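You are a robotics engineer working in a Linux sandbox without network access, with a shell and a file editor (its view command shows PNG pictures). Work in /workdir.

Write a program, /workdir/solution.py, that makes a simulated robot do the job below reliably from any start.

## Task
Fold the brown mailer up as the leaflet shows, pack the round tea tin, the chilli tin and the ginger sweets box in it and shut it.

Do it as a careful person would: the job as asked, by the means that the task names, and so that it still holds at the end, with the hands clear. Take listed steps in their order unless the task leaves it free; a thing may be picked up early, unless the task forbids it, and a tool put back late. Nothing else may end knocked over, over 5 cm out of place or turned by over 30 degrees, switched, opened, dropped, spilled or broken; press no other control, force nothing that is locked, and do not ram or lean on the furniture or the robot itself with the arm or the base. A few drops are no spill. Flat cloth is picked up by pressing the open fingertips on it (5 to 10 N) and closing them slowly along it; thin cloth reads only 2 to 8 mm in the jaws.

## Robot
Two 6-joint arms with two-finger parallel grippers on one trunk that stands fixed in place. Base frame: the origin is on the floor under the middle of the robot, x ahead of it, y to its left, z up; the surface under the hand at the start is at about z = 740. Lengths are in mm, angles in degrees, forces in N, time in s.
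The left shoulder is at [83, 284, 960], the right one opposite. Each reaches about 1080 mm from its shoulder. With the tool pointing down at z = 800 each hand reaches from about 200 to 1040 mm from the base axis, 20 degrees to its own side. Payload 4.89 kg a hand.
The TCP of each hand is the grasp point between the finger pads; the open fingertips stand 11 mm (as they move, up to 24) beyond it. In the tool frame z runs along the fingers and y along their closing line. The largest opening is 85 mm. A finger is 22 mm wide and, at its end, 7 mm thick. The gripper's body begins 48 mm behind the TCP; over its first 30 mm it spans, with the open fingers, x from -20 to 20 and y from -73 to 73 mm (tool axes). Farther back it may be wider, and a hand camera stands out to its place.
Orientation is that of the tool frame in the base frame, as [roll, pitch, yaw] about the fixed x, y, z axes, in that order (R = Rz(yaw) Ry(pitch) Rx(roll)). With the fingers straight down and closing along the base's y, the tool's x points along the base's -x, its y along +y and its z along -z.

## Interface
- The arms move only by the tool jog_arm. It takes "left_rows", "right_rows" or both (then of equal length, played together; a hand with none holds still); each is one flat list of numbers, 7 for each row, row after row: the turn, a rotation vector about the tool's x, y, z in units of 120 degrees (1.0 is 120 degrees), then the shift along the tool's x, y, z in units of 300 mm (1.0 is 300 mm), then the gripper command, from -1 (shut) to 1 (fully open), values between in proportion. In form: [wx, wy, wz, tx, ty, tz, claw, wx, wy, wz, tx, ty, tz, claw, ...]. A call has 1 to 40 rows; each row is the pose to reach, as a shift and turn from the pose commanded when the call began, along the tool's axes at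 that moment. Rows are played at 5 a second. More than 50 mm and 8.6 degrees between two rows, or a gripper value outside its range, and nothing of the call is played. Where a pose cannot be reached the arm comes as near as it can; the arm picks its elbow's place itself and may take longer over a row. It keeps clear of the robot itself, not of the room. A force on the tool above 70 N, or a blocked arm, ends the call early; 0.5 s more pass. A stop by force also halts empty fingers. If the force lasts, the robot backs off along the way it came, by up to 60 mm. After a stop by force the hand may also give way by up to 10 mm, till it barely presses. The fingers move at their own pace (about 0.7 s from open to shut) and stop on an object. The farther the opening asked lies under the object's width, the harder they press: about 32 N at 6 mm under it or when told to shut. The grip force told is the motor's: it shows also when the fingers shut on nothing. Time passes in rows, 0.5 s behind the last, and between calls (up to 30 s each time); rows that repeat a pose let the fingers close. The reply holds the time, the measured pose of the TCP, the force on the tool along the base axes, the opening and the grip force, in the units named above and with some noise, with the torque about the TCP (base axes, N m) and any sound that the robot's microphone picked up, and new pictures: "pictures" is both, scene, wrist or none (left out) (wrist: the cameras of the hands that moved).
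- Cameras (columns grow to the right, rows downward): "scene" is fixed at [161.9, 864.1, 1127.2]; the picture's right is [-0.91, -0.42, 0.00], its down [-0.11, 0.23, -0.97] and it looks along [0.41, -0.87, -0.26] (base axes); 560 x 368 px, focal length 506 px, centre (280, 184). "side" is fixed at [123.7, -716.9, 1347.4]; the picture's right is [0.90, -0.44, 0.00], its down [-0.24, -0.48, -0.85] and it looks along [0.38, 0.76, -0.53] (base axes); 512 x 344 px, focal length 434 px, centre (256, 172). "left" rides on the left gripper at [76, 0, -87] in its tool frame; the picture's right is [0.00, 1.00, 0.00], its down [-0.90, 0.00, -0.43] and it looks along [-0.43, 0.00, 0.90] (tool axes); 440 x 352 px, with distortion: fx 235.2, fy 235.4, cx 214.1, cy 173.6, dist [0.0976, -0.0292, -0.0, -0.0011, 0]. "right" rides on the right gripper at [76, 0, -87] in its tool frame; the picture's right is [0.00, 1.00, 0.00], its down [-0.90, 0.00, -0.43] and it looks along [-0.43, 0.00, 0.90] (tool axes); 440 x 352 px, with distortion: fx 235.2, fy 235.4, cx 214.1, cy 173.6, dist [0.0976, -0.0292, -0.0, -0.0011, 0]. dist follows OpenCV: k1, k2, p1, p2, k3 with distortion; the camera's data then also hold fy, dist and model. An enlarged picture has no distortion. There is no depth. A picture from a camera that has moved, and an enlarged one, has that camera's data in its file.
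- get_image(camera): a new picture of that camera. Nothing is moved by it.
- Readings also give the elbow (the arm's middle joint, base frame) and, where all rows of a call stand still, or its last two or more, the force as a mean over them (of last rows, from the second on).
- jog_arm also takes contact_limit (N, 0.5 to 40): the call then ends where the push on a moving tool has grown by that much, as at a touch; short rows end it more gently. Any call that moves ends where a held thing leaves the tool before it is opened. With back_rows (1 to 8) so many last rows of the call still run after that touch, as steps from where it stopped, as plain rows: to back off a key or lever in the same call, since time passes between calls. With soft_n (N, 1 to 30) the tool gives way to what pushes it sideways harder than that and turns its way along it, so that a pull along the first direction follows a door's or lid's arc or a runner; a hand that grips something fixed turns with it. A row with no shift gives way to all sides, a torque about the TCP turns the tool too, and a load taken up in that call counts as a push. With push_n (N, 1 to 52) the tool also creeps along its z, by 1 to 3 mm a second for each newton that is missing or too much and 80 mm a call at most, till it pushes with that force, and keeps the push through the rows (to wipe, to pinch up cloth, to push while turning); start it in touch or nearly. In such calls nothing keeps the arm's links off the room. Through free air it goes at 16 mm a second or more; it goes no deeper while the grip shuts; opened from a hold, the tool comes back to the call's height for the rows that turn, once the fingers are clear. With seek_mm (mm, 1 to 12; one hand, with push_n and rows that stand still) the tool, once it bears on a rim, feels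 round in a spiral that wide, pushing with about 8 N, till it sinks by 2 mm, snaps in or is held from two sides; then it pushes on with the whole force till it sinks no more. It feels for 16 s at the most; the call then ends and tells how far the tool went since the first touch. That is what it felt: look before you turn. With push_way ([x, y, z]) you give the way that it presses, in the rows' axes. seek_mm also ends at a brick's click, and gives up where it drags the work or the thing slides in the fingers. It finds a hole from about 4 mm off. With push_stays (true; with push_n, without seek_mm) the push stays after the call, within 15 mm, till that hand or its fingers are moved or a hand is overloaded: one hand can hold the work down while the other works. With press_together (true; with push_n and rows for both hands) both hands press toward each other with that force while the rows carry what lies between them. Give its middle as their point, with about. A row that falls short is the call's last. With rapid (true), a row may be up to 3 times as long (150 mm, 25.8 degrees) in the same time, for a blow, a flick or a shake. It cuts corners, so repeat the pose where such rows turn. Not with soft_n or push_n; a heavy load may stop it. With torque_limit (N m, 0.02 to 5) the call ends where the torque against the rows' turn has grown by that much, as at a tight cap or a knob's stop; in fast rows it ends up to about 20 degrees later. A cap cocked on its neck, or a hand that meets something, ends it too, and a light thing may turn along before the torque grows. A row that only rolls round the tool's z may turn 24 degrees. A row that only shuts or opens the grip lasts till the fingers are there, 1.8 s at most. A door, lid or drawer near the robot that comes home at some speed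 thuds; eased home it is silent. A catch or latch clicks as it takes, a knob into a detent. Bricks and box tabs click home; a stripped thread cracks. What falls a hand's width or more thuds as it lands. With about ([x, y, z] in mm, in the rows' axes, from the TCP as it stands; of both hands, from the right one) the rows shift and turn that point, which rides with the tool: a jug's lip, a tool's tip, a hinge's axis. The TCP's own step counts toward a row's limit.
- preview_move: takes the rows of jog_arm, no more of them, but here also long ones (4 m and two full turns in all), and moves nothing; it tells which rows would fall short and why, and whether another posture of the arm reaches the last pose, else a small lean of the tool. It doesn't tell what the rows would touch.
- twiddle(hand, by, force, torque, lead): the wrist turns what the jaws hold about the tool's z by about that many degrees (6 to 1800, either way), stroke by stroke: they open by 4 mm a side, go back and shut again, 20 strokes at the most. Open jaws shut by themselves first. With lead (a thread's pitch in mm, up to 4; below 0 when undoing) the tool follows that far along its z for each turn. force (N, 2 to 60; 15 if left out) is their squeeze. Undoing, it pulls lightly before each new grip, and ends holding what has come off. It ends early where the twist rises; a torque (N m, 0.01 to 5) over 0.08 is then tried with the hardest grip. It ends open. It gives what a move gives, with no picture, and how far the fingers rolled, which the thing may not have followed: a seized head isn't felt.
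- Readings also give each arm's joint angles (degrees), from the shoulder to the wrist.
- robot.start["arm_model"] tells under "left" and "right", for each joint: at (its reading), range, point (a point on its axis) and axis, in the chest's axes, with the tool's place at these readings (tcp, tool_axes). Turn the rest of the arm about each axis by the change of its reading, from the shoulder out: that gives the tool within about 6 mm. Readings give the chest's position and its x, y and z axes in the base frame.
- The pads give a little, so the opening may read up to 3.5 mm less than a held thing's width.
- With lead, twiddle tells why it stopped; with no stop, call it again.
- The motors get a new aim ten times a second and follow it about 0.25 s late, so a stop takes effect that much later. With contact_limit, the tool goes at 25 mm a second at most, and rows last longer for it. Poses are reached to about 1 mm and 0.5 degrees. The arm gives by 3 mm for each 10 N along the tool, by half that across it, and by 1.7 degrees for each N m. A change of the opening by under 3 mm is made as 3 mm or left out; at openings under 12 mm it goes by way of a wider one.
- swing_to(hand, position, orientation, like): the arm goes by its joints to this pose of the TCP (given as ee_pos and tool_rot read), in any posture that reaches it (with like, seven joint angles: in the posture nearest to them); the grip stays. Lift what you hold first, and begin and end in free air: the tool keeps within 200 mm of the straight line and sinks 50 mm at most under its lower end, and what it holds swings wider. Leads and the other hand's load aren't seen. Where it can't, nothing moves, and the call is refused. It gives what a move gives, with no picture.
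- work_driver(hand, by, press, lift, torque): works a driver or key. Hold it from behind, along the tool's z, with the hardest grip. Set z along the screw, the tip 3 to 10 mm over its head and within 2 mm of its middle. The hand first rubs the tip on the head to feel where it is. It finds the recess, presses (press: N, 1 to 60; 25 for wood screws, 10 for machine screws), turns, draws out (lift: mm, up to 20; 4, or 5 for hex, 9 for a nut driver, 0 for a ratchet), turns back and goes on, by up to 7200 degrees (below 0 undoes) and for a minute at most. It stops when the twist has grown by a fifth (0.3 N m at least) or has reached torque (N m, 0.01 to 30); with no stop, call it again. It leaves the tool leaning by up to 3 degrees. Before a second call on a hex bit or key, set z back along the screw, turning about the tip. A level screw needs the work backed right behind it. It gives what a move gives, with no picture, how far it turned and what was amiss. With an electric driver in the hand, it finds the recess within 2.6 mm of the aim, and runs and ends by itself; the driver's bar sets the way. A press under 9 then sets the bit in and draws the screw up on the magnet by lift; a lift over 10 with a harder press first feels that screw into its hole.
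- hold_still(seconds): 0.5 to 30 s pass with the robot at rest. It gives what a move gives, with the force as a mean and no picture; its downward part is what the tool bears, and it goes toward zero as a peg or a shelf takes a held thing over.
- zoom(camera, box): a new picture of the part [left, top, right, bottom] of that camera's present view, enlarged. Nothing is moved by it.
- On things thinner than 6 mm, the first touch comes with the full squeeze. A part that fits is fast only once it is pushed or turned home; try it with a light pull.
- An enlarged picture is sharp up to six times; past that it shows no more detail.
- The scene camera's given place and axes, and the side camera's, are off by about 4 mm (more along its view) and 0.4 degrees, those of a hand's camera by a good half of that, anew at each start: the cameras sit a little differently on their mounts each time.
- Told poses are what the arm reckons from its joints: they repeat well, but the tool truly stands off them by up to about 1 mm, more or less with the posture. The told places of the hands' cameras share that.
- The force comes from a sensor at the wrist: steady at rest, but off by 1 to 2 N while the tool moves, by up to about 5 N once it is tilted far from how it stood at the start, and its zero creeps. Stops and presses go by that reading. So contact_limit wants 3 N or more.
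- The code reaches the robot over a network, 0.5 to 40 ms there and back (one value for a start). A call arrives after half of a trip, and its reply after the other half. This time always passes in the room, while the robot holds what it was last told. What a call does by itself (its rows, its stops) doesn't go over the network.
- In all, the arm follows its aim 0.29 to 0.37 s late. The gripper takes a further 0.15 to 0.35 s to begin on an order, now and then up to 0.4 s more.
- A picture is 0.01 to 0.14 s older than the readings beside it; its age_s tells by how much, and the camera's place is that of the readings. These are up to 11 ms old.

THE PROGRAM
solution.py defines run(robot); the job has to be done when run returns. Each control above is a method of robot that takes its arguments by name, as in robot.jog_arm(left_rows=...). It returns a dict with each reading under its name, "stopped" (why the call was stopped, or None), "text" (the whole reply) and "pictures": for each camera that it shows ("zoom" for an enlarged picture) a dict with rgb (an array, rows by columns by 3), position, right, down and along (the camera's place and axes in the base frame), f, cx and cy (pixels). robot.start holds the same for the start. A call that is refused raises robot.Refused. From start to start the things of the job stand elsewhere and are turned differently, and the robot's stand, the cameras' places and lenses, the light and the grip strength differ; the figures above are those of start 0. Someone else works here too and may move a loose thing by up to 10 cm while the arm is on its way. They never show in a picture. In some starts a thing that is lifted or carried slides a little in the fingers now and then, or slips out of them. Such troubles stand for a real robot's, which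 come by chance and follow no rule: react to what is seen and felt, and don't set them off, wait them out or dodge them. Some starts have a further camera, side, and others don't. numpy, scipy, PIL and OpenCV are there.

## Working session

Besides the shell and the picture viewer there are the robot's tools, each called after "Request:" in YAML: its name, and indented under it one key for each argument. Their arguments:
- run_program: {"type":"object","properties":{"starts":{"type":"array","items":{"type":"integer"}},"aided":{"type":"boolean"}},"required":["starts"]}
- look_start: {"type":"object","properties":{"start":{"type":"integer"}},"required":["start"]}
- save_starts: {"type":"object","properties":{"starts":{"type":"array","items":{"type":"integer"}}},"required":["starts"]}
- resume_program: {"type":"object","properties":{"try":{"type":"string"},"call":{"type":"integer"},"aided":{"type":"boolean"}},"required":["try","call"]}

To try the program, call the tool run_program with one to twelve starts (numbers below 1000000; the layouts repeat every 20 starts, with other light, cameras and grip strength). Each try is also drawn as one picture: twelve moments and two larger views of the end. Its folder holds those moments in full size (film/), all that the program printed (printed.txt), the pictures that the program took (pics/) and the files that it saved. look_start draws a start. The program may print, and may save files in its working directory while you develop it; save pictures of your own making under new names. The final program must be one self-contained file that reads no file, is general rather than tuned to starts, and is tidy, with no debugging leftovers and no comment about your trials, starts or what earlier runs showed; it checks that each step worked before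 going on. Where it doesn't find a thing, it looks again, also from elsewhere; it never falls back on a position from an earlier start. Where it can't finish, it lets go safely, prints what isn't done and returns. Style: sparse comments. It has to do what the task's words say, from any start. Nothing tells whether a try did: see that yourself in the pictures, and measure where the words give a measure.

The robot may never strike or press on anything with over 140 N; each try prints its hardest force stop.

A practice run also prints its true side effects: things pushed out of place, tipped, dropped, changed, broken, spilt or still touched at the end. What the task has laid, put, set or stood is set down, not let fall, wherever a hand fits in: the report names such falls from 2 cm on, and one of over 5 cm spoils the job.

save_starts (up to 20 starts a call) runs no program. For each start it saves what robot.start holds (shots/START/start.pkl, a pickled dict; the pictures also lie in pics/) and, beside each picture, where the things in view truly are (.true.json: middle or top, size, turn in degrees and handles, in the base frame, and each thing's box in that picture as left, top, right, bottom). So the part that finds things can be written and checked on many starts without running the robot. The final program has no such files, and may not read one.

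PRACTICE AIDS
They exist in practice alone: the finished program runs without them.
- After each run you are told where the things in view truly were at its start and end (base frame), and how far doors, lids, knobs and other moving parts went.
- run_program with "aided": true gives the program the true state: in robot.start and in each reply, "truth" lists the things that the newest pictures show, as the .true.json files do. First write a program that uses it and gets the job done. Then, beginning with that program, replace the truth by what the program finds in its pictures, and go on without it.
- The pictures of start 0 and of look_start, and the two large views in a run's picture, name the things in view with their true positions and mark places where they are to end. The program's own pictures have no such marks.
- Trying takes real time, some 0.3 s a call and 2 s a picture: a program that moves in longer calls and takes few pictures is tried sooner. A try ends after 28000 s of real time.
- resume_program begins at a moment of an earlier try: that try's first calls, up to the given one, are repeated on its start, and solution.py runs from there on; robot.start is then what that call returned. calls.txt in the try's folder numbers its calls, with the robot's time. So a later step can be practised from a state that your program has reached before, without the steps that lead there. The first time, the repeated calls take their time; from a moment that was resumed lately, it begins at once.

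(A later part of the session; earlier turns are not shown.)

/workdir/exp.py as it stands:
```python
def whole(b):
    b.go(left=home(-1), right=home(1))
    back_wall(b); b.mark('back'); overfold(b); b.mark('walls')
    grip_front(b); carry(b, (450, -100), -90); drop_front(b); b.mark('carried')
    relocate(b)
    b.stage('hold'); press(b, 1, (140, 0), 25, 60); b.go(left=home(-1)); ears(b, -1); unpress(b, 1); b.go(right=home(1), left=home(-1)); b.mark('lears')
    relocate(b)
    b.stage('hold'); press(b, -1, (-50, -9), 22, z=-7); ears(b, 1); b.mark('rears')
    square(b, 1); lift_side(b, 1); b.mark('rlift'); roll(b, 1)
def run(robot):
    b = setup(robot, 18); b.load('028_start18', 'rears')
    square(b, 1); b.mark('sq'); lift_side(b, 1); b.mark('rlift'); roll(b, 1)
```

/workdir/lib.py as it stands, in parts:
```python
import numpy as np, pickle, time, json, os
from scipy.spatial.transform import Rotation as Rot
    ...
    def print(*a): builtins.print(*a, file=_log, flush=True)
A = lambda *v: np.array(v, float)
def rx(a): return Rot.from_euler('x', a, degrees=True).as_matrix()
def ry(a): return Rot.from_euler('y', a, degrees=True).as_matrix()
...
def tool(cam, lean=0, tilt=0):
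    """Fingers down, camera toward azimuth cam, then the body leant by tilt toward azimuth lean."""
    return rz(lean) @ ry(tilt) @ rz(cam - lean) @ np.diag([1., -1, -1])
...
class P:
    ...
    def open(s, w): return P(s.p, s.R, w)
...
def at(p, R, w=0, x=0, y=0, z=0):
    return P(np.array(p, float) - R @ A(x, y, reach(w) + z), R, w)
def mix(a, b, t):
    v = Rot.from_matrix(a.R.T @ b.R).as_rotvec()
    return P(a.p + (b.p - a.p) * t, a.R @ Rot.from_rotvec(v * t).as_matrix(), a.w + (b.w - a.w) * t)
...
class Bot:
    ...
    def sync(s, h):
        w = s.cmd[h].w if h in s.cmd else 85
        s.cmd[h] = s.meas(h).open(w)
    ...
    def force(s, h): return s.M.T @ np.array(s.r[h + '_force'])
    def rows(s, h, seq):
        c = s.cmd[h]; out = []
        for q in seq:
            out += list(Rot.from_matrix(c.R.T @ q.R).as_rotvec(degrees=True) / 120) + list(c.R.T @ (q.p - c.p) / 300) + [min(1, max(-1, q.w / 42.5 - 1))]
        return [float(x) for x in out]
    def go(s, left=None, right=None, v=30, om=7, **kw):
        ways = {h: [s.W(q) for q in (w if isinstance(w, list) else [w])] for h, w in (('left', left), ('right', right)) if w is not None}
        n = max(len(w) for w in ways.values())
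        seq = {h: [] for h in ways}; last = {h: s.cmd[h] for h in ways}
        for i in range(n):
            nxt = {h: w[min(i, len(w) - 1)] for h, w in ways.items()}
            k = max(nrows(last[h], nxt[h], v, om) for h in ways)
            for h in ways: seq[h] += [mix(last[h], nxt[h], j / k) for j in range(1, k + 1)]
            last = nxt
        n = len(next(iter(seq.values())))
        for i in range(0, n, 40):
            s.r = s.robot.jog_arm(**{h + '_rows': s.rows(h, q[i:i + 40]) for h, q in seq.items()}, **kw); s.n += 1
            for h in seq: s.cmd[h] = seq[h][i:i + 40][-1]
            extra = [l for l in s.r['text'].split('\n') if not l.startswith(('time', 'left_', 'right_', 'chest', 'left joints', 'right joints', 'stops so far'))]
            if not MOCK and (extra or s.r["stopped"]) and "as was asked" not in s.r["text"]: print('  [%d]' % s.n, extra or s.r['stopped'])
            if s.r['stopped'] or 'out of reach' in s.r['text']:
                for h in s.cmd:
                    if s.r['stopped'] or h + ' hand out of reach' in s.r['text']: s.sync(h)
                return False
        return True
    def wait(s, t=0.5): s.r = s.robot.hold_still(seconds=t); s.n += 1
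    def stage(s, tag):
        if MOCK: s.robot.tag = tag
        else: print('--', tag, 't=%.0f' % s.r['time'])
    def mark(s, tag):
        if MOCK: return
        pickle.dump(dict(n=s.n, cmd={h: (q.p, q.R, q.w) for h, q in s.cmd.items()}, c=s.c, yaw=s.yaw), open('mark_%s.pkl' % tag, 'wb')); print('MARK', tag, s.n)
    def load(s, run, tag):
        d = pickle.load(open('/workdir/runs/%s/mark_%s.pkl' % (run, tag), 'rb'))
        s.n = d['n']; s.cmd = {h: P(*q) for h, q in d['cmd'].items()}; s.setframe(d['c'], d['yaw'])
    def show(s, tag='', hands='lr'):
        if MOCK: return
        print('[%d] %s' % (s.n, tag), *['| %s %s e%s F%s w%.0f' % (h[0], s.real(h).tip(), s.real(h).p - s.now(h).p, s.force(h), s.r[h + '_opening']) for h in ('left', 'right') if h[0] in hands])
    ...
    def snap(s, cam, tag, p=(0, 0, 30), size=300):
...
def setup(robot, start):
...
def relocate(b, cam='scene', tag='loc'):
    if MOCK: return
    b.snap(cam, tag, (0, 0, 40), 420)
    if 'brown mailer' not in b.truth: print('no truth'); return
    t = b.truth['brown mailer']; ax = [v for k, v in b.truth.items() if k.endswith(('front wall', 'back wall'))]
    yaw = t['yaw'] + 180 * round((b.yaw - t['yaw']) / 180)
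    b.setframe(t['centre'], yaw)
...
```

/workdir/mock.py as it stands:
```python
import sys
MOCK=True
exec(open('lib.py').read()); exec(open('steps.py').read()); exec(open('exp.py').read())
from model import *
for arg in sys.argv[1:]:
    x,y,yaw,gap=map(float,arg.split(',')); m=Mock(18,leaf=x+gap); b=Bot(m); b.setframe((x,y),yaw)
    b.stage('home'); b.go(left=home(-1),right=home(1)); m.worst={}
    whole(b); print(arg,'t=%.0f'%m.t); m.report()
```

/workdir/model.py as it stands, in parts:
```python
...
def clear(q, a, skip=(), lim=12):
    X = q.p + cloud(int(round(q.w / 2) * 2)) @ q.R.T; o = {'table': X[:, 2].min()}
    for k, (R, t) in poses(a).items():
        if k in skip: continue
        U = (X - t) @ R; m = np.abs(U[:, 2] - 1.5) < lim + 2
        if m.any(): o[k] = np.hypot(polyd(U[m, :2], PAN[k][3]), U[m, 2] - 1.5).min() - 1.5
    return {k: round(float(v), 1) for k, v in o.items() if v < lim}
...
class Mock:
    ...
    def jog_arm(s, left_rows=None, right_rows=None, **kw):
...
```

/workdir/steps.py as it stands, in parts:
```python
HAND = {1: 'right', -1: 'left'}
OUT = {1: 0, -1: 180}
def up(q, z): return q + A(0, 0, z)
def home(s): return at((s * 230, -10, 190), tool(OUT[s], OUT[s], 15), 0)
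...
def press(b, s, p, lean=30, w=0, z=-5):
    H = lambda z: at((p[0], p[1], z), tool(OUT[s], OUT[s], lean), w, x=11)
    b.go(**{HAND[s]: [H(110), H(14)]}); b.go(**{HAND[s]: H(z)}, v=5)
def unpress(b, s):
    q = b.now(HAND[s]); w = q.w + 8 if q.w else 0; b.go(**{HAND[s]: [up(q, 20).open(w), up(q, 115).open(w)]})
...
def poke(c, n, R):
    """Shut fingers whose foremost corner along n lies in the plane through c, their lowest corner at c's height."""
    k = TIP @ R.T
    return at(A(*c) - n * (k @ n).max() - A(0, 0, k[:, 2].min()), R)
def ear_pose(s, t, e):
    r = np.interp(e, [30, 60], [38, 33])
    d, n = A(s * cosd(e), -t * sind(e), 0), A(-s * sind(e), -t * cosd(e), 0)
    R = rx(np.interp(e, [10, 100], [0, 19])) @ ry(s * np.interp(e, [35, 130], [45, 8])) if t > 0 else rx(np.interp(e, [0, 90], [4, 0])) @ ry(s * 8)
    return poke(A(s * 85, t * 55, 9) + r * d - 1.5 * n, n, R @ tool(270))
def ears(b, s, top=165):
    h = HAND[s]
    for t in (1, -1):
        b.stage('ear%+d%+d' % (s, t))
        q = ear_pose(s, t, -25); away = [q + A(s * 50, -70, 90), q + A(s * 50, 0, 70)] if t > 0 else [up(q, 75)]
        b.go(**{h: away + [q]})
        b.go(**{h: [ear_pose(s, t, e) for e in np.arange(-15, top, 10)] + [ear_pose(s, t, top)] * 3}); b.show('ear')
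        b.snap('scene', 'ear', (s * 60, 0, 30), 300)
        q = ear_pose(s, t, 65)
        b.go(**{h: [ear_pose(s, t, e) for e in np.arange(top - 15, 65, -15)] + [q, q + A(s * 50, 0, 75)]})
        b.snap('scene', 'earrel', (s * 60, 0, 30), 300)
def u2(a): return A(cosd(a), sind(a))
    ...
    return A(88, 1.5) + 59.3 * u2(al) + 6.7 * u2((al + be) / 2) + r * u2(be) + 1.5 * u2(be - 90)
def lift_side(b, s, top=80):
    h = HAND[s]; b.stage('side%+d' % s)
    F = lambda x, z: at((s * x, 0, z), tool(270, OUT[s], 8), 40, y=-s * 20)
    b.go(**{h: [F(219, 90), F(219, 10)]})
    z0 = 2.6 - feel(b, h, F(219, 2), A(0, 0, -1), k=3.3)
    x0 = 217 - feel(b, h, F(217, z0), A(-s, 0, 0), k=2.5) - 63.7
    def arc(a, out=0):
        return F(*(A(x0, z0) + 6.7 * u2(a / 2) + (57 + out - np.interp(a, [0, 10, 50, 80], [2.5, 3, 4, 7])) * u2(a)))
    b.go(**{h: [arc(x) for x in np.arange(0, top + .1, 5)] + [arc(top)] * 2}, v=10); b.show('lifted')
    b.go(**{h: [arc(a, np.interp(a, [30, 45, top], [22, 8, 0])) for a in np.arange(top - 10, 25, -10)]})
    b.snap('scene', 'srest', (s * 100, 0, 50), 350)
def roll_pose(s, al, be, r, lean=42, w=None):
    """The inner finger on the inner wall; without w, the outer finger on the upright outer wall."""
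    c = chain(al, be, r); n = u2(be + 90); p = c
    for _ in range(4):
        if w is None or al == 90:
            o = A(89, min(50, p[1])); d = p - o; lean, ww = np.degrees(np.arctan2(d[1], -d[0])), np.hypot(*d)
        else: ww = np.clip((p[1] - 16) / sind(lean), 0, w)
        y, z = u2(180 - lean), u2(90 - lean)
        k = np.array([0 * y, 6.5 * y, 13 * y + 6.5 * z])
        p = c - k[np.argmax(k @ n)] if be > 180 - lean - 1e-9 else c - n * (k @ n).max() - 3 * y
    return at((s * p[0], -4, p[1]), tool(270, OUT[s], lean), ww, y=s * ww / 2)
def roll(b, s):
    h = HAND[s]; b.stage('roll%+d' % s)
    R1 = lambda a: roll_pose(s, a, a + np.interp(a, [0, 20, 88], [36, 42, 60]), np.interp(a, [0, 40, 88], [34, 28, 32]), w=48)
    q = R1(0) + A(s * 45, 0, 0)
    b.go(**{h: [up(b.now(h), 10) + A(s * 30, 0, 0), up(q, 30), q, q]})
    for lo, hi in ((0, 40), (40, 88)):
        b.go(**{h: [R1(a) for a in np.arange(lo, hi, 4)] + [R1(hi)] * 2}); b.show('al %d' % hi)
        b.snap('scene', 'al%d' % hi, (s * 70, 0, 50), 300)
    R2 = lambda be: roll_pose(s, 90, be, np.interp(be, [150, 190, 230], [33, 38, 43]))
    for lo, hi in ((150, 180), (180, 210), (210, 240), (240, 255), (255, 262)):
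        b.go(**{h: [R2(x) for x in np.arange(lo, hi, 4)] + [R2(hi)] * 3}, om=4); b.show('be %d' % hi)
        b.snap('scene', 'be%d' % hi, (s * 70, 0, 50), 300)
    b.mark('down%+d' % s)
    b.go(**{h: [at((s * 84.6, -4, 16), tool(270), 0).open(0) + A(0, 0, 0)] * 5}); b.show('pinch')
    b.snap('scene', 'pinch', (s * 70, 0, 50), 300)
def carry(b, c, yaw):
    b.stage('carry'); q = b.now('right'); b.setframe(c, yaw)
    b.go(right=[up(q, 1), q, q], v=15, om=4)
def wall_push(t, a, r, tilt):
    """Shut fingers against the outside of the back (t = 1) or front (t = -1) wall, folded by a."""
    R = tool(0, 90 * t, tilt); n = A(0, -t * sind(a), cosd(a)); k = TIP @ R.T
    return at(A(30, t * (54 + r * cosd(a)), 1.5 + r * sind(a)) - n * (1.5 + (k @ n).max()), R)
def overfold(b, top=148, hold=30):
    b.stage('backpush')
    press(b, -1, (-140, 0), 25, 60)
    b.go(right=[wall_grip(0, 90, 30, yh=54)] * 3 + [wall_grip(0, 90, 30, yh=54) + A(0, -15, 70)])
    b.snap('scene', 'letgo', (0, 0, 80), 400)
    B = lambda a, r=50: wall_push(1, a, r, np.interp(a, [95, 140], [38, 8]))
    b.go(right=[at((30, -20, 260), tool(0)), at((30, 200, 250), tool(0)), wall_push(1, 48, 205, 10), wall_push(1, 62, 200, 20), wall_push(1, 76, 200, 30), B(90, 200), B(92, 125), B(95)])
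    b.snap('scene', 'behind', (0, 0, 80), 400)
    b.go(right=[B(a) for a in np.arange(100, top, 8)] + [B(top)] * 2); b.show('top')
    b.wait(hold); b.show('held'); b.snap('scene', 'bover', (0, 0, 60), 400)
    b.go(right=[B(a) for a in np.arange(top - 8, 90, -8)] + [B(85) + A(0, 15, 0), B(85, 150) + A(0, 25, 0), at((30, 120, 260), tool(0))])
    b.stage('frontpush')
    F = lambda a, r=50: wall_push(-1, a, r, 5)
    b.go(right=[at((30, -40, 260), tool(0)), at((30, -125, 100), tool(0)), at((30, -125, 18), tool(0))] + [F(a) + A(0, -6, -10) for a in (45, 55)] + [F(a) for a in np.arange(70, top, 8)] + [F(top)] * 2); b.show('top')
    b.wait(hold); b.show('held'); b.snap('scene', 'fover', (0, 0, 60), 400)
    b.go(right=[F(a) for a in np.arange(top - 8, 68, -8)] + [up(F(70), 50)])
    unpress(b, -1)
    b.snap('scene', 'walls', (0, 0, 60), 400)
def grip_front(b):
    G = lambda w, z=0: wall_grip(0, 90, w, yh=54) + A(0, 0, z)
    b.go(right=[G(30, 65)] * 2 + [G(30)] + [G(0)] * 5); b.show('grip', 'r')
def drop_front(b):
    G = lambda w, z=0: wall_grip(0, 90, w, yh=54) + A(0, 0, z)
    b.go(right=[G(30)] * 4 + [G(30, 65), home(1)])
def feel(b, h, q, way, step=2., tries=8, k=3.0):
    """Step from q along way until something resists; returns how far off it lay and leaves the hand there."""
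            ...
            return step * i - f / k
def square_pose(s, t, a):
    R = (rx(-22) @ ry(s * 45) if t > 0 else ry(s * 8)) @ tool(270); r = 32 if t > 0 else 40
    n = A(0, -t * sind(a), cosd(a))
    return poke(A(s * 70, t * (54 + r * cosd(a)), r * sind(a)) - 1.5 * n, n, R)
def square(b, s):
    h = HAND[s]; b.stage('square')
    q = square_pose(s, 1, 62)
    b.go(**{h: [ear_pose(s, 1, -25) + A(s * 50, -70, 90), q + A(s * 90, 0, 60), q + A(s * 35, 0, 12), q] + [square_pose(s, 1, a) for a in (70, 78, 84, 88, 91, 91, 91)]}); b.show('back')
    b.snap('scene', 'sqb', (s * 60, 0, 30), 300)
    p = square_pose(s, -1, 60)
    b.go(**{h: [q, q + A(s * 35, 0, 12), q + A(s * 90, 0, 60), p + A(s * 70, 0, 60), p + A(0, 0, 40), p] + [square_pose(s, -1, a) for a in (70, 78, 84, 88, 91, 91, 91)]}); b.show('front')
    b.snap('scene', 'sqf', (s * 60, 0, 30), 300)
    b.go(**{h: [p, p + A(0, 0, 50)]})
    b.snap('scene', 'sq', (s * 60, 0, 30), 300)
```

```bash
cd /workdir; python3 - <<'E'
s=open('steps.py').read()
a=s.index('def square_pose')
s=s[:a]+'''def square(b, s):
    h = HAND[s]; b.stage('square')
    B = lambda y: poke((s * 70, y, 30), A(0, -1, 0), rx(-22) @ ry(s * 45) @ tool(270))
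    F = lambda y: poke((s * 65, -y, 40), A(0, 1, 0), ry(s * 8) @ tool(270))
    q = B(82)
    b.go(**{h: [q + A(s * 110, -60, 80), q + A(s * 110, 0, 50), q + A(s * 40, 0, 8), q] + [B(y) for y in (72, 64, 59, 56, 54.5, 54.5, 54.5, 60, 72)]}); b.show('back')
    p = F(105)
    b.go(**{h: [q, q + A(s * 40, 0, 8), q + A(s * 110, 0, 50), p + A(s * 70, 0, 60), p + A(0, 0, 40), p] + [F(y) for y in (80, 70, 62, 57, 54.5, 54.5, 54.5, 60, 75)] + [up(F(80), 50)]}); b.show('front')
    b.snap('scene', 'sq', (s * 60, 0, 30), 300)
'''
s=s.replace("press(b, -1, (-140, 0), 25, 60)","press(b, -1, (-172, 0), 25, 72, z=-10)")
s=s.replace("return at(A(30, t * (54 + r","return at(A(-30, t * (54 + r")
s=s.replace("def overfold(b, top=148, hold=30):","def overfold(b, top=150, hold=30):")
s=s.replace("at((30, -20, 260), tool(0)), at((30, 200, 250), tool(0))","at((0, -20, 260), tool(0)), at((-30, 200, 250), tool(0))")
s=s.replace("at((30, 120, 260), tool(0))","at((-30, 120, 260), tool(0))")
s=s.replace("[at((30, -40, 260), tool(0)), at((30, -125, 100), tool(0)), at((30, -125, 18), tool(0))]","[at((-30, -40, 260), tool(0)), at((-30, -125, 100), tool(0)), at((-30, -125, 18), tool(0))]")
s=s.replace("""np.arange(70, top, 8)] + [F(top)] * 2)""","""np.arange(70, top + 1, 8)] + [F(top + 2)] * 2)""")
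s=s.replace("q = ear_pose(s, t, -25);","q = ear_pose(s, t, -40);").replace("np.arange(-15, top, 10)","np.arange(-30, top, 10)")
s=s.replace("""        b.snap('scene', 'ear', (s * 60, 0, 30), 300)\n""","")
open('steps.py','w').write(s)
s=open('exp.py').read()
s=s.replace("press(b, 1, (140, 0), 25, 60)","press(b, 1, (172, 0), 25, 72, z=-8)")
s=s[:s.index('def run(robot)')]+'''def run(robot):
    b = setup(robot, 18); b.load('027_start18', 'back')
    overfold(b); b.mark('walls')
    grip_front(b); carry(b, (450, -100), -90); drop_front(b); b.mark('carried')
    relocate(b)
    b.stage('hold'); press(b, 1, (172, 0), 25, 72, z=-8); b.go(left=home(-1)); ears(b, -1); unpress(b, 1); b.go(right=home(1), left=home(-1)); b.mark('lears')
    relocate(b)
    b.stage('hold'); press(b, -1, (-50, -9), 22, z=-8); ears(b, 1); b.mark('rears')
    square(b, 1); b.mark('sq'); lift_side(b, 1); b.mark('rlift'); roll(b, 1)
'''
open('exp.py','w').write(s)
E
cat > t9.py <<'E'
MOCK=True
exec(open('lib.py').read()); exec(open('steps.py').read())
from model import *
for s,n in ((1,'R'),(-1,'L')):
  for t in (1,-1):
    for e in (-40,-30,0,40,90,130,165):
        print(s,t,e,clear(ear_pose(s,t,e),{'front':86,'back':84,n+'fe':max(e,-25) if t<0 else -25,n+'be':max(e,-25) if t>0 else 83},lim=6))
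E
python3 t9.py | head -14;  python3 mock.py 400,-130,-90,330 330,-100,-90,310
```

```text
1 1 -40 {'Rbe': -0.1}
1 1 -30 {'Rbe': -1.4, 'Rwing': 5.2}
1 1 0 {'Rbe': -1.4}
1 1 40 {'Rbe': -0.4}
1 1 90 {'Rbe': -0.0}
1 1 130 {'base': 6.0, 'Rbe': 0.6}
1 1 165 {'base': 6.0, 'Rbe': 0.6}
1 -1 -40 {'Rfe': 0.7}
1 -1 -30 {'Rfe': -1.3}
1 -1 0 {'Rfe': -0.4}
1 -1 40 {'Rfe': -0.1, 'Rout': 6.0}
1 -1 90 {'Rfe': -1.5}
1 -1 130 {'Rfe': -1.3}
1 -1 165 {'front': 3.1, 'Rfe': -1.3}
400,-130,-90,330 t=238
   unpin      pair 35 hand/hand
   ear+1+1    pair 41 hand/hand
   ear+1-1    pair 41 hand/hand
   roll+1     pair 36 hand/hand
330,-100,-90,310 t=239
   unpin      pair 35 hand/hand
   frontpush  trunk 155 r
   ear+1+1    pair 41 hand/hand
   ear+1-1    pair 41 hand/hand
   roll+1     pair 36 hand/hand
```

```bash
cd /workdir; python3 - <<'E'
s=open('steps.py').read()
s=s.replace("q = ear_pose(s, t, -40);","q = ear_pose(s, t, -30) + A(0, t * 22, 0);").replace("np.arange(-30, top, 10)","np.arange(-25, top, 10)")
s=s.replace("[q + A(s * 50, -70, 90), q + A(s * 50, 0, 70)]","[q + A(s * 60, -90, 90), q + A(s * 60, 0, 60)]")
open('steps.py','w').write(s)
E
cat > t9.py <<'E'
MOCK=True
exec(open('lib.py').read()); exec(open('steps.py').read())
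from model import *
s,n=1,'R'
for t in (1,-1):
    q=ear_pose(s,t,-30)+A(0,t*22,0)
    path=[q + A(s * 60, -90, 90), q + A(s * 60, 0, 60),q] if t>0 else [up(q,75),q]
    for w in (80,90):
      for a,c in zip(path,path[1:]):
        print(t,w,[clear(mix(a,c,k),{'front':w,'back':w,n+'fe':-30,n+'be':-30},lim=15) for k in (0,.25,.5,.75,1)])
E
python3 t9.py
```

```text
1 80 [{}, {}, {}, {}, {}]
1 80 [{}, {}, {}, {'Rbe': 10.5}, {'table': 9.0, 'Rbe': 9.4}]
1 90 [{}, {}, {}, {}, {}]
1 90 [{}, {}, {}, {}, {'table': 9.0, 'Rbe': 11.0}]
-1 80 [{}, {}, {'Rfe': 14.9}, {'Rfe': 13.8}, {'table': 9.0, 'Rfe': 10.5}]
-1 90 [{}, {}, {}, {}, {'table': 9.0, 'Rfe': 13.1}]
```

Request:
resume_program:
  try: "027_start18"
  call: 24
  aided: true

```text
start 18: the program ran to its end; ended at 272 s after 76 calls; force stops 0; side effects: parcel is still touched; parcel right side is still touched; parcel right inner is still touched; picture: runs/032_start18/film.png
truly, at the start (base frame, mm): brown mailer middle [460.0, -147.0, 741.0], turned -88.0 degrees; round tea tin middle [468.0, 153.0, 751.0], turned 128.0 degrees; brown mailer inside top [464.0, -147.0, 743.0], turned -88.0 degrees; chilli tin middle [572.0, 208.0, 752.0], turned 128.0 degrees; ginger sweets box middle [619.0, 106.0, 750.0], turned -68.0 degrees; brown mailer right back ear middle [546.0, -253.0, 741.0], turned to 0.0 degrees (shut 90.0, open 0.0); brown mailer right lid wing middle [629.0, -240.0, 741.0], turned to 0.0 degrees (shut 90.0, open 0.0); brown mailer right outer wall middle [464.0, -265.0, 741.0], turned to -0.0 degrees (shut 90.0, open 0.0); brown mailer right wall top middle [465.0, -298.0, 741.0], turned to 0.0 degrees (shut 90.0, open 0.0); brown mailer right inner wall middle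 [467.0, -330.0, 741.0], turned to 0.0 degrees (shut 90.0, open 0.0); brown mailer back wall middle [543.0, -144.0, 741.0], turned to -0.0 degrees (shut 90.0, open 0.0); brown mailer lid middle [625.0, -141.0, 741.0], turned to -0.0 degrees (shut 90.0, open 0.0); brown mailer right front ear middle [382.0, -259.0, 741.0], turned to -0.0 degrees (shut 90.0, open 0.0); brown mailer tuck flap middle [703.0, -138.0, 741.0], turned to -0.0 degrees (shut 90.0, open 0.0); brown mailer front wall middle [377.0, -150.0, 741.0], turned to 0.0 degrees (shut 90.0, open 0.0); mailer leaflet middle [864.0, -226.0, 873.0], turned -85.0 degrees
truly, at the end (base frame, mm): brown mailer middle [462.0, -137.0, 741.0], turned -91.0 degrees; round tea tin middle [468.0, 153.0, 751.0], turned 128.0 degrees; brown mailer inside top [466.0, -137.0, 743.0], turned -91.0 degrees; chilli tin middle [572.0, 208.0, 752.0], turned 128.0 degrees; ginger sweets box middle [619.0, 106.0, 750.0], turned -68.0 degrees; brown mailer right inner wall middle [460.0, -219.0, 775.0], turned to 122.3 degrees (shut 90.0, open 0.0); brown mailer right outer wall middle [460.0, -225.0, 771.0], turned to 90.5 degrees (shut 90.0, open 0.0); brown mailer right wall top middle [460.0, -222.0, 802.0], turned to 57.1 degrees (shut 90.0, open 0.0); brown mailer right front ear middle [426.0, -221.0, 772.0], turned to 89.9 degrees (shut 90.0, open 0.0); brown mailer right back ear middle [493.0, -223.0, 772.0], turned to 89.9 degrees (shut 90.0, open 0.0); brown mailer left back ear middle [497.0, -50.0, 772.0], turned to 83.6 degrees (shut 90.0, open 0.0); brown mailer left front ear middle [423.0, -34.0, 771.0], turned to 43.8 degrees (shut 90.0, open 0.0); brown mailer front wall middle [405.0, -136.0, 770.0],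 turned to 83.0 degrees (shut 90.0, open 0.0); brown mailer left outer wall middle [465.0, -19.0, 742.0], turned to 0.1 degrees (shut 90.0, open 0.0); brown mailer back wall middle [519.0, -138.0, 771.0], turned to 84.3 degrees (shut 90.0, open 0.0); brown mailer right lid wing middle [525.0, -237.0, 853.0], turned to 0.3 degrees (shut 90.0, open 0.0)
truly, parts that move: brown mailer right back ear turns from 90 (shut) to 0 (open) degrees: 0 at the start, -7.9 to 159.9 on the way, 89.9 at the end; brown mailer right lid wing turns from 90 (shut) to 0 (open) degrees: 0 at the start, 0 to 0.3 on the way, 0.3 at the end; brown mailer right outer wall turns from 90 (shut) to 0 (open) degrees: -0 at the start, -0.1 to 90.7 on the way, 90.5 at the end; brown mailer right wall top turns from 90 (shut) to 0 (open) degrees: 0 at the start, -0.9 to 57.1 on the way, 57.1 at the end; brown mailer right inner wall turns from 90 (shut) to 0 (open) degrees: 0 at the start, 0 to 134.9 on the way, 122.3 at the end; brown mailer back wall turns from 90 (shut) to 0 (open) degrees: -0 at the start, -0 to 144.7 on the way, 84.3 at the end; brown mailer lid turns from 90 (shut) to 0 (open) degrees: -0 at the start, -0 to 1.2 on the way, 0.2 at the end; brown mailer right front ear turns from 90 (shut) to 0 (open) degrees: -0 at the start, -23.5 to 165.4 on the way, 89.9 at the end
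```

```bash
cd /workdir; ./L | cut -c1-240 | sed 's/Ltop 1, //; s/| l [^|]*//'; ./M 5 0.5
```

```text
/workdir/runs/032_start18
-- backpush t=48
   <28 letgo> box [0.0 1.0 2.0] yaw -0 tilt 0, back 60, front 50, Linner 1, Louter -1
   <30 behind> box [0.0 1.0 2.0] yaw -0 tilt 0, back 94, Linner 1, Ltop -1, lid 1
[31] top | r [-29.7 16.4 35.1] e[0.3 3.4 5.2] F[2.1 6.8 11.1] w0
[32] held | r [-30.1 14.3 32.9] e[-0.1 1.4 3.0] F[2.1 4.1 5.8] w0
   <33 bover> box [0.0 0.0 1.0] yaw -0 tilt 0, back 145, front 50, Lback ear -20, Linner 1, Ltop -1, lid 1
-- frontpush t=100
[35] top | r [-30.2 -12.5 33.5] e[-0.2 -0.6 5.0] F[0.2 -9.7 13.4] w0
[36] held | r [-30.3 -10.7 31.2] e[-0.2 1.1 2.6] F[-1.0 -3.1 6.5] w0
   <37 fover> box [0.1 4.0 1.0] yaw 1 tilt 0, back 85, front 146, Lback ear -8, Lfront ear -24, Linner 1, Ltop -1, lid 1, Rfront ear -24
   <40 walls> box [0.1 4.0 2.0] yaw 1 tilt 0, back 85, front 70, Lback ear -8, Lfront ear -10, Linner 1, Ltop -1, lid 1, Rfront ear -10
MARK walls 40
[41] grip | r [35.2 -51.4 39.0] e[0.1 2.5 3.7] F[-1.6 2.1 7.8] w3
-- carry t=146
MARK carried 43
   <44 loc> box [-1.0 2.0 1.0] yaw 0 tilt 0, back 78, front 88, Lback ear -8, Lfront ear -8, Linner 1, Ltop -1
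-- hold t=153
-- ear-1+1 t=160
[49] ear | r [162.0 1.5 6.7] e[-0.3 1.6 9.3] F[-4.3 -1.7 32.9] w74
   <51 earrel> box [0.0 0.0 2.0] yaw 0 tilt 0, Lback ear 84, Lfront ear -8, Linner 1, Ltop -1, Rback ear -8, Rfront ear -8, Rinner 1, Rtop -1
-- ear-1-1 t=173
[53] ear | r [164.6 0.8 0.1] e[2.1 0.9 2.4] F[8.8 -0.0 8.4] w76
   <55 earrel> box [39.0 9.0 1.0] yaw -1 tilt 0, front 93, Lfront ear 44, Linner 1, Rback ear -8, Rfront ear -8
MARK lears 57
   <58 loc> box [38.0 9.0 2.0] yaw -1 tilt 0, Linner 1, Rback ear -8, Rfront ear -8
-- hold t=188
-- ear+1+1 t=194
[62] ear | r [56.3 33.9 13.6] e[-0.2 -0.1 0.2] F[0.4 -2.4 -0.4] w0
   <64 earrel> box [1.0 1.0 1.0] yaw 0 tilt 0, back 79, front 88, Lback ear 84, Lfront ear 44, Rback ear 83
-- ear+1-1 t=207
[66] ear | r [56.3 -33.1 10.3] e[-0.4 -0.1 0.4] F[-0.0 0.2 0.1] w0
   <68 earrel> box [1.0 1.0 1.0] yaw 0 tilt 0, back 79, front 74, Lback ear 84, Lfront ear 44, Rfront ear 77
MARK rears 68
-- square t=217
[69] back | r [69.6 84.3 38.7] e[-0.3 0.4 0.2] F[0.9 1.8 4.1] w0
[70] front | r [64.2 -90.9 91.3] e[-0.8 0.1 0.4] F[0.4 -0.3 0.8] w0
   <71 sq> box [1.0 1.0 1.0] yaw 0 tilt 0, back 86, front 88, Lback ear 84, Lfront ear 44, Linner 1, Rback ear 83, Rfront ear 77
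MARK sq 71
-- side+1 t=229
   feel: cmd 4.0 f 5.2 -> 2.4, real 1.5
   feel: cmd 8.0 f 5.2 -> 5.9, real 6.6
[81] lifted | r [142.0 0.7 59.3] e[0.5 0.6 2.7] F[3.1 0.9 8.0] w41
   <83 srest> box [1.0 1.0 1.0] yaw 0 tilt 0, back 86, front 88, Lback ear 84, Lfront ear 44, Rfront ear 77, Rinner 36, Rtop 2
MARK rlift 83
-- roll+1 t=248
[85] al 40 | r [165.0 -3.6 55.3] e[-0.3 0.4 0.2] F[3.1 0.4 1.6] w48
   <86 al40> box [1.0 1.0 1.0] yaw 0 tilt 0, back 86, front 88, Lback ear 84, Lfront ear 44, Rback ear 83, Rfront ear 77, Rinner 66, Router 23, Rtop 10
[87] al 88 | r [78.5 -3.8 69.7] e[0.0 0.2 0.8] F[2.1 1.3 4.4] w48
   <88 al88> box [1.0 1.0 1.0] yaw 0 tilt 0, back 84, front 83, Lback ear 84, Lfront ear 44, Rback ear 88, Rfront ear 88, Rinner 63, Router 82, Rtop 9
[89] be 180 | r [67.9 -3.6 59.7] e[0.1 0.4 0.7] F[0.8 0.5 3.0] w48
   <90 be180> box [1.0 2.0 1.0] yaw 0 tilt 0, back 84, front 83, Lback ear 84, Lfront ear 44, Rback ear 90, Rfront ear 90, Rinner 75, Router 90, Rtop 13
[91] be 210 | r [68.1 -3.4 47.2] e[0.3 0.6 1.8] F[2.9 -0.6 4.2] w44
   <92 be210> box [1.0 2.0 1.0] yaw 0 tilt 0, back 84, front 83, Lback ear 84, Lfront ear 44, Rback ear 94, Rfront ear 93, Rinner 105, Router 91, Rtop 12
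  [93] ['stopped in row 11 (right hand): the held thing left the tool; the commanded pose is now the measured one']
[93] be 240 | r [74.4 -2.6 28.2] e[0.0 0.0 0.0] F[-0.1 -1.5 2.0] w31
   <94 be240> box [-0.0 1.0 1.0] yaw 0 tilt 0, back 84, front 83, Lback ear 84, Lfront ear 44, Rback ear 90, Rfront ear 90, Rinner 135, Router 90, Rtop 10
[95] be 255 | r [78.7 -3.2 22.9] e[-0.1 0.7 2.4] F[0.7 1.0 6.8] w20
   <96 be255> box [-1.0 1.0 1.0] yaw 0 tilt 0, back 84, front 83, Lback ear 84, Lfront ear 44, Rback ear 90, Rfront ear 90, Rinner 129, Router 90, Rtop 33
[97] be 262 | r [81.4 -3.8 19.9] e[-0.0 0.1 0.9] F[-0.1 1.2 3.2] w16
   <98 be262> box [-0.0 1.0 1.0] yaw 0 tilt 0, back 84, front 83, Lback ear 84, Lfront ear 44, Rback ear 90, Rfront ear 90, Rinner 125, Router 90, Rtop 44
MARK down+1 98
[99] pinch | r [84.7 -3.8 17.3] e[-0.0 0.3 1.6] F[0.0 -0.3 5.6] w9
   <100 pinch> box [-0.0 1.0 1.0] yaw 0 tilt 0, back 84, front 83, Lback ear 84, Lfront ear 44, Rback ear 90, Rfront ear 90, Rinner 122, Router 90, Rtop 57
```

View /workdir/v/m.png

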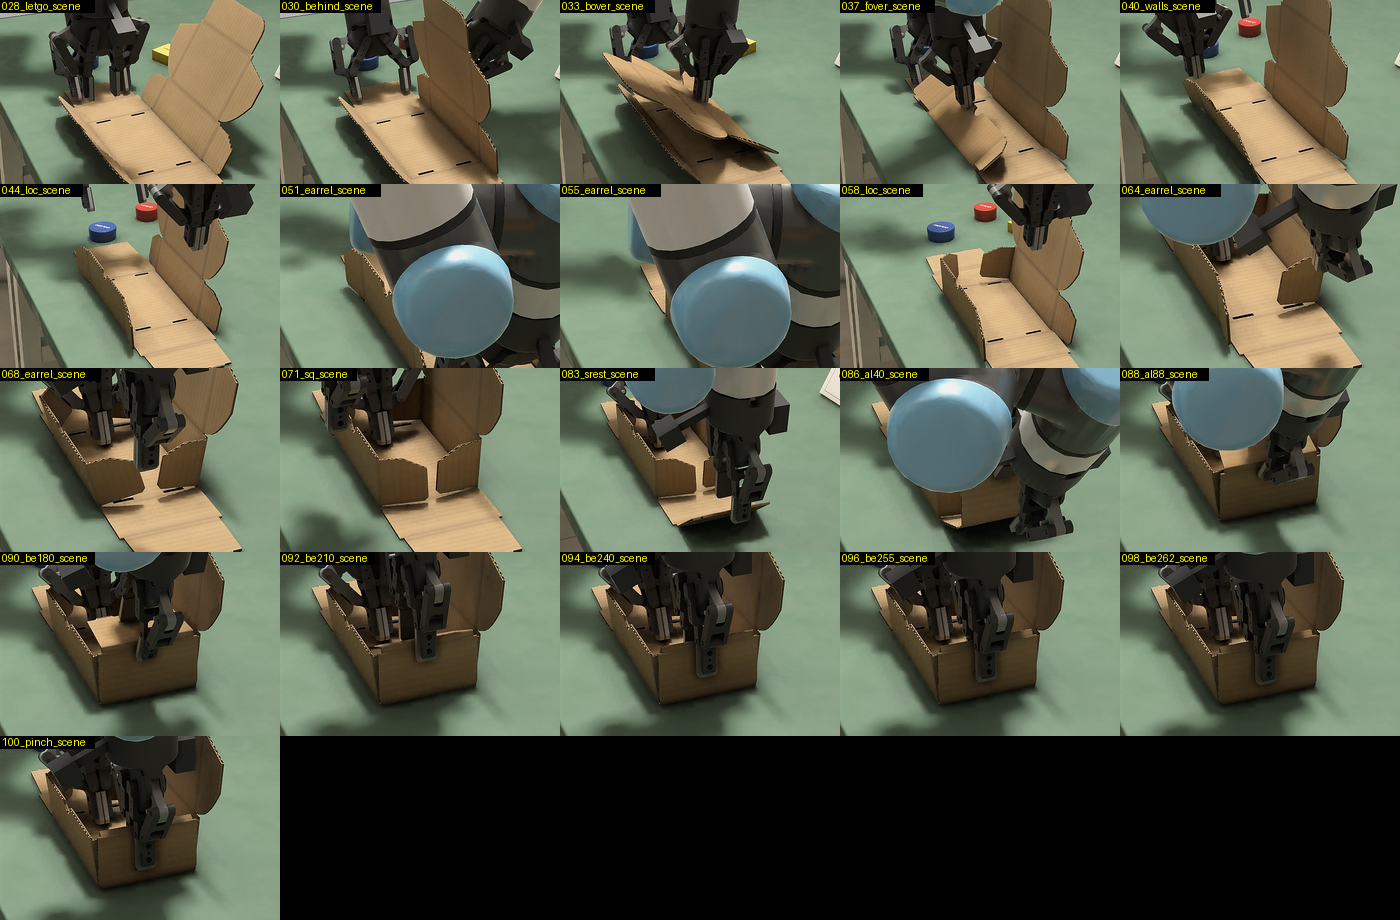

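```bash
cd /workdir; grep -E '^\[(31|35|36|49|53|62|66|95)\]' runs/032_start18/log.txt | cut -c1-200; ls runs/032_start18/film; python3 - <<'E'
s=open('exp.py').read()
s=s[:s.index('def run(robot)')]+'''def run(robot):
    b = setup(robot, 18); b.load('032_start18', 'down+1'); b.n = 100
    b.cmd['right'] = b.W(at((84.6, -4, 16), tool(270), 0))
    for z in (14, 12, 10, 8, 6):
        b.go(right=[at((84.6, -4, z), tool(270), 0)] * 3); b.show('z %d' % z); b.snap('scene', 'z', (70, 0, 50), 200)
    b.go(right=[at((84.6, -4, 9), tool(270), 40)] * 5 + [at((84.6, -4, 80), tool(270), 40)]); b.snap('scene', 'off', (70, 0, 50), 200)
'''
open('exp.py','w').write(s)
E
```

```text
[31] top | l [-162.0 0.5 7.0] e[0.4 0.5 11.4] F[-0.2 -3.1 30.0] w75 | r [-29.7 16.4 35.1] e[0.3 3.4 5.2] F[2.1 6.8 11.1] w0
[35] top | l [-162.1 1.3 7.0] e[0.3 1.2 11.4] F[0.1 -1.8 29.1] w75 | r [-30.2 -12.5 33.5] e[-0.2 -0.6 5.0] F[0.2 -9.7 13.4] w0
[36] held | l [-161.9 1.8 7.0] e[0.5 1.7 11.4] F[0.0 -1.7 29.3] w75 | r [-30.3 -10.7 31.2] e[-0.2 1.1 2.6] F[-1.0 -3.1 6.5] w0
[49] ear | l [-56.2 34.5 13.1] e[0.2 0.5 -0.3] F[-1.4 -0.4 1.1] w0 | r [162.0 1.5 6.7] e[-0.3 1.6 9.3] F[-4.3 -1.7 32.9] w74
[53] ear | l [-59.2 -29.0 14.4] e[-2.8 3.9 4.5] F[-13.6 2.7 11.7] w0 | r [164.6 0.8 0.1] e[2.1 0.9 2.4] F[8.8 -0.0 8.4] w76
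[62] ear | l [-39.2 -7.9 6.8] e[0.5 1.0 10.6] F[-2.8 -5.0 26.5] w0 | r [56.3 33.9 13.6] e[-0.2 -0.1 0.2] F[0.4 -2.4 -0.4] w0
[66] ear | l [-39.1 -7.7 6.8] e[0.6 1.2 10.6] F[-2.3 -4.2 26.1] w0 | r [56.3 -33.1 10.3] e[-0.4 -0.1 0.4] F[-0.0 0.2 0.1] w0
[95] be 255 | l [-39.2 -7.2 7.3] e[0.2 -0.2 0.0] F[-1.3 -0.3 1.5] w0 | r [78.7 -3.2 22.9] e[-0.1 0.7 2.4] F[0.7 1.0 6.8] w20
00_48s.png
01_62s.png
02_95s.png
03_107s.png
04_146s.png
05_156s.png
06_175s.png
07_185s.png
08_214s.png
09_241s.png
10_257s.png
11_272s.png
```

Request:
resume_program:
  try: "032_start18"
  call: 100
  aided: true

```text
start 18: the program ran to its end; ended at 282 s after 12 calls; force stops 0; side effects: parcel is still touched; picture: runs/033_start18/film.png
truly, at the start (base frame, mm): brown mailer middle [460.0, -147.0, 741.0], turned -88.0 degrees; round tea tin middle [468.0, 153.0, 751.0], turned 128.0 degrees; brown mailer inside top [464.0, -147.0, 743.0], turned -88.0 degrees; chilli tin middle [572.0, 208.0, 752.0], turned 128.0 degrees; ginger sweets box middle [619.0, 106.0, 750.0], turned -68.0 degrees; brown mailer right back ear middle [546.0, -253.0, 741.0], turned to 0.0 degrees (shut 90.0, open 0.0); brown mailer right lid wing middle [629.0, -240.0, 741.0], turned to 0.0 degrees (shut 90.0, open 0.0); brown mailer right outer wall middle [464.0, -265.0, 741.0], turned to -0.0 degrees (shut 90.0, open 0.0); brown mailer right wall top middle [465.0, -298.0, 741.0], turned to 0.0 degrees (shut 90.0, open 0.0); brown mailer right inner wall middle [467.0, -330.0, 741.0], turned to 0.0 degrees (shut 90.0, open 0.0); brown mailer back wall middle [543.0, -144.0, 741.0], turned to -0.0 degrees (shut 90.0, open 0.0); brown mailer lid middle [625.0, -141.0, 741.0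], turned to -0.0 degrees (shut 90.0, open 0.0); brown mailer right front ear middle [382.0, -259.0, 741.0], turned to -0.0 degrees (shut 90.0, open 0.0); brown mailer tuck flap middle [703.0, -138.0, 741.0], turned to -0.0 degrees (shut 90.0, open 0.0); brown mailer front wall middle [377.0, -150.0, 741.0], turned to 0.0 degrees (shut 90.0, open 0.0); mailer leaflet middle [864.0, -226.0, 873.0], turned -85.0 degrees
truly, at the end (base frame, mm): brown mailer middle [463.0, -148.0, 741.0], turned -91.0 degrees; round tea tin middle [468.0, 153.0, 751.0], turned 128.0 degrees; brown mailer inside top [467.0, -148.0, 743.0], turned -91.0 degrees; chilli tin middle [572.0, 208.0, 752.0], turned 128.0 degrees; ginger sweets box middle [619.0, 106.0, 750.0], turned -68.0 degrees; brown mailer right inner wall middle [462.0, -247.0, 805.0], turned to 74.4 degrees (shut 90.0, open 0.0); brown mailer left back ear middle [498.0, -61.0, 772.0], turned to 83.5 degrees (shut 90.0, open 0.0); brown mailer left front ear middle [423.0, -46.0, 771.0], turned to 43.7 degrees (shut 90.0, open 0.0); brown mailer left outer wall middle [464.0, -30.0, 742.0], turned to 0.5 degrees (shut 90.0, open 0.0); brown mailer right wall top middle [462.0, -274.0, 791.0], turned to 32.8 degrees (shut 90.0, open 0.0); brown mailer right front ear middle [428.0, -235.0, 772.0], turned to 85.9 degrees (shut 90.0, open 0.0); brown mailer front wall middle [405.0, -148.0, 770.0], turned to 83.1 degrees (shut 90.0, open 0.0); brown mailer right lid wing middle [528.0, -248.0, 853.0], turned to 0.3 degrees (shut 90.0, open 0.0); brown mailer right back ear middle [496.0, -236.0, 772.0], turned to 83.3 degrees (shut 90.0, open 0.0); brown mailer right outer wall middle [462.0, -255.0, 765.0], turned to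 51.6 degrees (shut 90.0, open 0.0); brown mailer back wall middle [520.0, -149.0, 771.0], turned to 83.7 degrees (shut 90.0, open 0.0)
truly, parts that move: brown mailer right back ear turns from 90 (shut) to 0 (open) degrees: 0 at the start, -7.9 to 159.9 on the way, 83.3 at the end; brown mailer right lid wing turns from 90 (shut) to 0 (open) degrees: 0 at the start, 0 to 0.3 on the way, 0.3 at the end; brown mailer right outer wall turns from 90 (shut) to 0 (open) degrees: -0 at the start, -0.1 to 90.7 on the way, 51.6 at the end; brown mailer right wall top turns from 90 (shut) to 0 (open) degrees: 0 at the start, -0.9 to 59.4 on the way, 32.8 at the end; brown mailer right inner wall turns from 90 (shut) to 0 (open) degrees: 0 at the start, 0 to 134.9 on the way, 74.4 at the end; brown mailer back wall turns from 90 (shut) to 0 (open) degrees: -0 at the start, -0 to 144.7 on the way, 83.7 at the end; brown mailer lid turns from 90 (shut) to 0 (open) degrees: -0 at the start, -0 to 1.2 on the way, 0.2 at the end; brown mailer right front ear turns from 90 (shut) to 0 (open) degrees: -0 at the start, -23.5 to 165.4 on the way, 85.9 at the end
```

```bash
cd /workdir; ./L | cut -c1-240 | sed 's/Ltop 1, //; s/Lback ear 84, Lfront ear 44, //'; ./M 3 0.6
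```

```text
/workdir/runs/033_start18
[101] z 14 | l [-39.3 -7.3 7.2] e[0.1 -0.3 -0.1] F[-0.6 0.2 1.2] w0 | r [84.7 -3.8 17.6] e[-0.0 0.3 3.9] F[0.0 -0.2 9.5] w9
   <102 z> box [-0.0 1.0 1.0] yaw 0 tilt 0, back 84, front 83, Rback ear 90, Rfront ear 90, Rinner 122, Router 90, Rtop 58
[103] z 12 | l [-39.3 -7.4 7.2] e[0.1 -0.4 -0.1] F[-0.5 0.5 0.7] w0 | r [84.7 -3.7 17.5] e[-0.0 0.4 5.8] F[1.3 -4.2 19.4] w9
   <104 z> box [-0.0 1.0 1.0] yaw 0 tilt 0, back 84, front 83, Rback ear 90, Rfront ear 90, Rinner 121, Router 90, Rtop 58
[105] z 10 | l [-39.3 -7.4 7.2] e[0.1 -0.4 -0.1] F[-0.3 0.7 0.6] w0 | r [84.7 -3.7 17.5] e[-0.0 0.4 7.8] F[0.9 -2.9 21.0] w9
   <106 z> box [-0.0 1.0 1.0] yaw 0 tilt 0, back 84, front 83, Rback ear 90, Rfront ear 90, Rinner 121, Router 90, Rtop 59
[107] z 8 | l [-39.4 -7.4 7.2] e[0.0 -0.5 -0.1] F[-0.7 0.6 0.4] w0 | r [84.7 -3.6 17.4] e[-0.0 0.5 9.7] F[1.9 -6.5 30.2] w9
   <108 z> box [-0.0 1.0 1.0] yaw 0 tilt 0, back 84, front 83, Rback ear 90, Rfront ear 90, Rinner 120, Router 90, Rtop 59
[109] z 6 | l [-39.4 -7.5 7.2] e[0.0 -0.6 -0.1] F[-0.7 0.5 0.6] w0 | r [84.7 -3.6 17.4] e[-0.0 0.5 11.7] F[1.9 -5.9 33.1] w9
   <110 z> box [-0.0 1.0 1.0] yaw 0 tilt 0, back 84, front 83, Rback ear 90, Rfront ear 90, Rinner 120, Router 90, Rtop 59
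   <112 off> box [11.0 2.2 1.0] yaw 0 tilt 0, back 84, front 83, Rback ear 83, Rfront ear 86, Rinner 74, Router 52, Rtop 33
```

```bash
cd /workdir; python3 - <<'E'
s=open('steps.py').read()
a=s.index('def lift_side'); z=s.index('def roll_pose')
s=s[:a]+'''def lift_side(b, s, top=80, load=5.5):
    h = HAND[s]; b.stage('side%+d' % s)
    F = lambda x, z: at((s * x, 0, z), tool(270, OUT[s], 8), 40, y=-s * 20)
    b.go(**{h: [F(219, 90), F(219, 10)]})
    z0 = 2.6 - feel(b, h, F(219, 2), A(0, 0, -1), k=3.3)
    b.go(**{h: [F(217, z0)] * 3}); f0 = b.force(h)
    x0 = 217 - feel(b, h, F(217, z0), A(-s, 0, 0), k=2.5) - 63.7
    def arc(a, pre):
        return F(*(A(x0, z0) + 6.7 * u2(max(a / 2, a - 11)) + (57 - pre) * u2(a)))
    pre, last = 2.2, 0
    for a in (0, 8, 16, 26, 40):
        b.go(**{h: [arc(x, pre) for x in np.linspace(last, a, 4)] + [arc(a, pre)] * 2}, v=10); last = a
        f = b.force(h) - f0; push = A(s * f[0], f[2]) @ u2(a)
        if not MOCK: print('  a', a, 'pre %.1f push %.1f perp %.1f' % (pre, push, A(s * f[0], f[2]) @ u2(a - 90))); pre += np.clip((load - push) / 3.5, -1, 1)
        if a > 20: b.snap('scene', 'lift', (s * 140, 0, 30), 200)
    b.go(**{h: [arc(x, pre + np.interp(x, [45, 80], [0, 3.5])) for x in np.arange(45, top + .1, 5)]}, v=10); b.show('lifted')
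    b.snap('scene', 'lift', (s * 140, 0, 30), 200)
    b.go(**{h: [arc(a, -np.interp(a, [30, 45, top], [20, 6, -5])) for a in np.arange(top - 10, 25, -10)]})
    b.snap('scene', 'srest', (s * 100, 0, 50), 350)
'''+s[z:]
s=s.replace("""b.go(**{h: [at((s * 84.6, -4, 16), tool(270), 0).open(0) + A(0, 0, 0)] * 5}); b.show('pinch')""","""b.go(**{h: [at((s * 84.6, -4, 18), tool(270), 0)] * 5}); b.show('pinch')""")
open('steps.py','w').write(s)
s=open('lib.py').read()
a=s.index("        n = len(next(iter(seq.values())))\n"); z=s.index("    def wait(")
s=s[:a]+'''        while seq:
            aim = dict(s.cmd); part = {h: q[:40] for h, q in seq.items()}; done = len(next(iter(part.values())))
            s.r = s.robot.jog_arm(**{h + '_rows': s.rows(h, q) for h, q in part.items()}, **kw); s.n += 1
            for h in part: s.cmd[h] = part[h][-1]
            extra = [l for l in s.r['text'].split('\\n') if not l.startswith(('time', 'left_', 'right_', 'chest', 'left joints', 'right joints', 'stops so far'))]
            if not MOCK and (extra or s.r["stopped"]) and "as was asked" not in s.r["text"]: print('  [%d]' % s.n, extra or s.r['stopped'])
            if s.r['stopped'] or 'out of reach' in s.r['text']:
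                for h in s.cmd:
                    if s.r['stopped'] or h + ' hand out of reach' in s.r['text']: s.sync(h)
                if 'held thing left' not in s.r['text']: return False
                done = int(re.search(r'in row (\\d+)', s.r['text']).group(1)) - 1
                for h in aim:
                    if h not in seq: seq[h] = [aim[h]] * len(next(iter(seq.values())))
            seq = {h: q[done:] for h, q in seq.items() if q[done:]}
        return True
'''+s[z:]
s=s.replace("import numpy as np, pickle","import re, numpy as np, pickle")
open('lib.py','w').write(s)
s=open('exp.py').read()
s=s[:s.index('def run(robot)')]+'''def run(robot):
    b = setup(robot, 18); b.load('032_start18', 'sq')
    lift_side(b, 1); b.mark('rlift'); roll(b, 1)
    b.go(right=[at((84.6, -4, 18), tool(270), 40)] * 5 + [at((84.6, -4, 80), tool(270), 40)]); b.snap('scene', 'off', (70, 0, 50), 200)
'''
open('exp.py','w').write(s)
E
```

```text
(no output)
```

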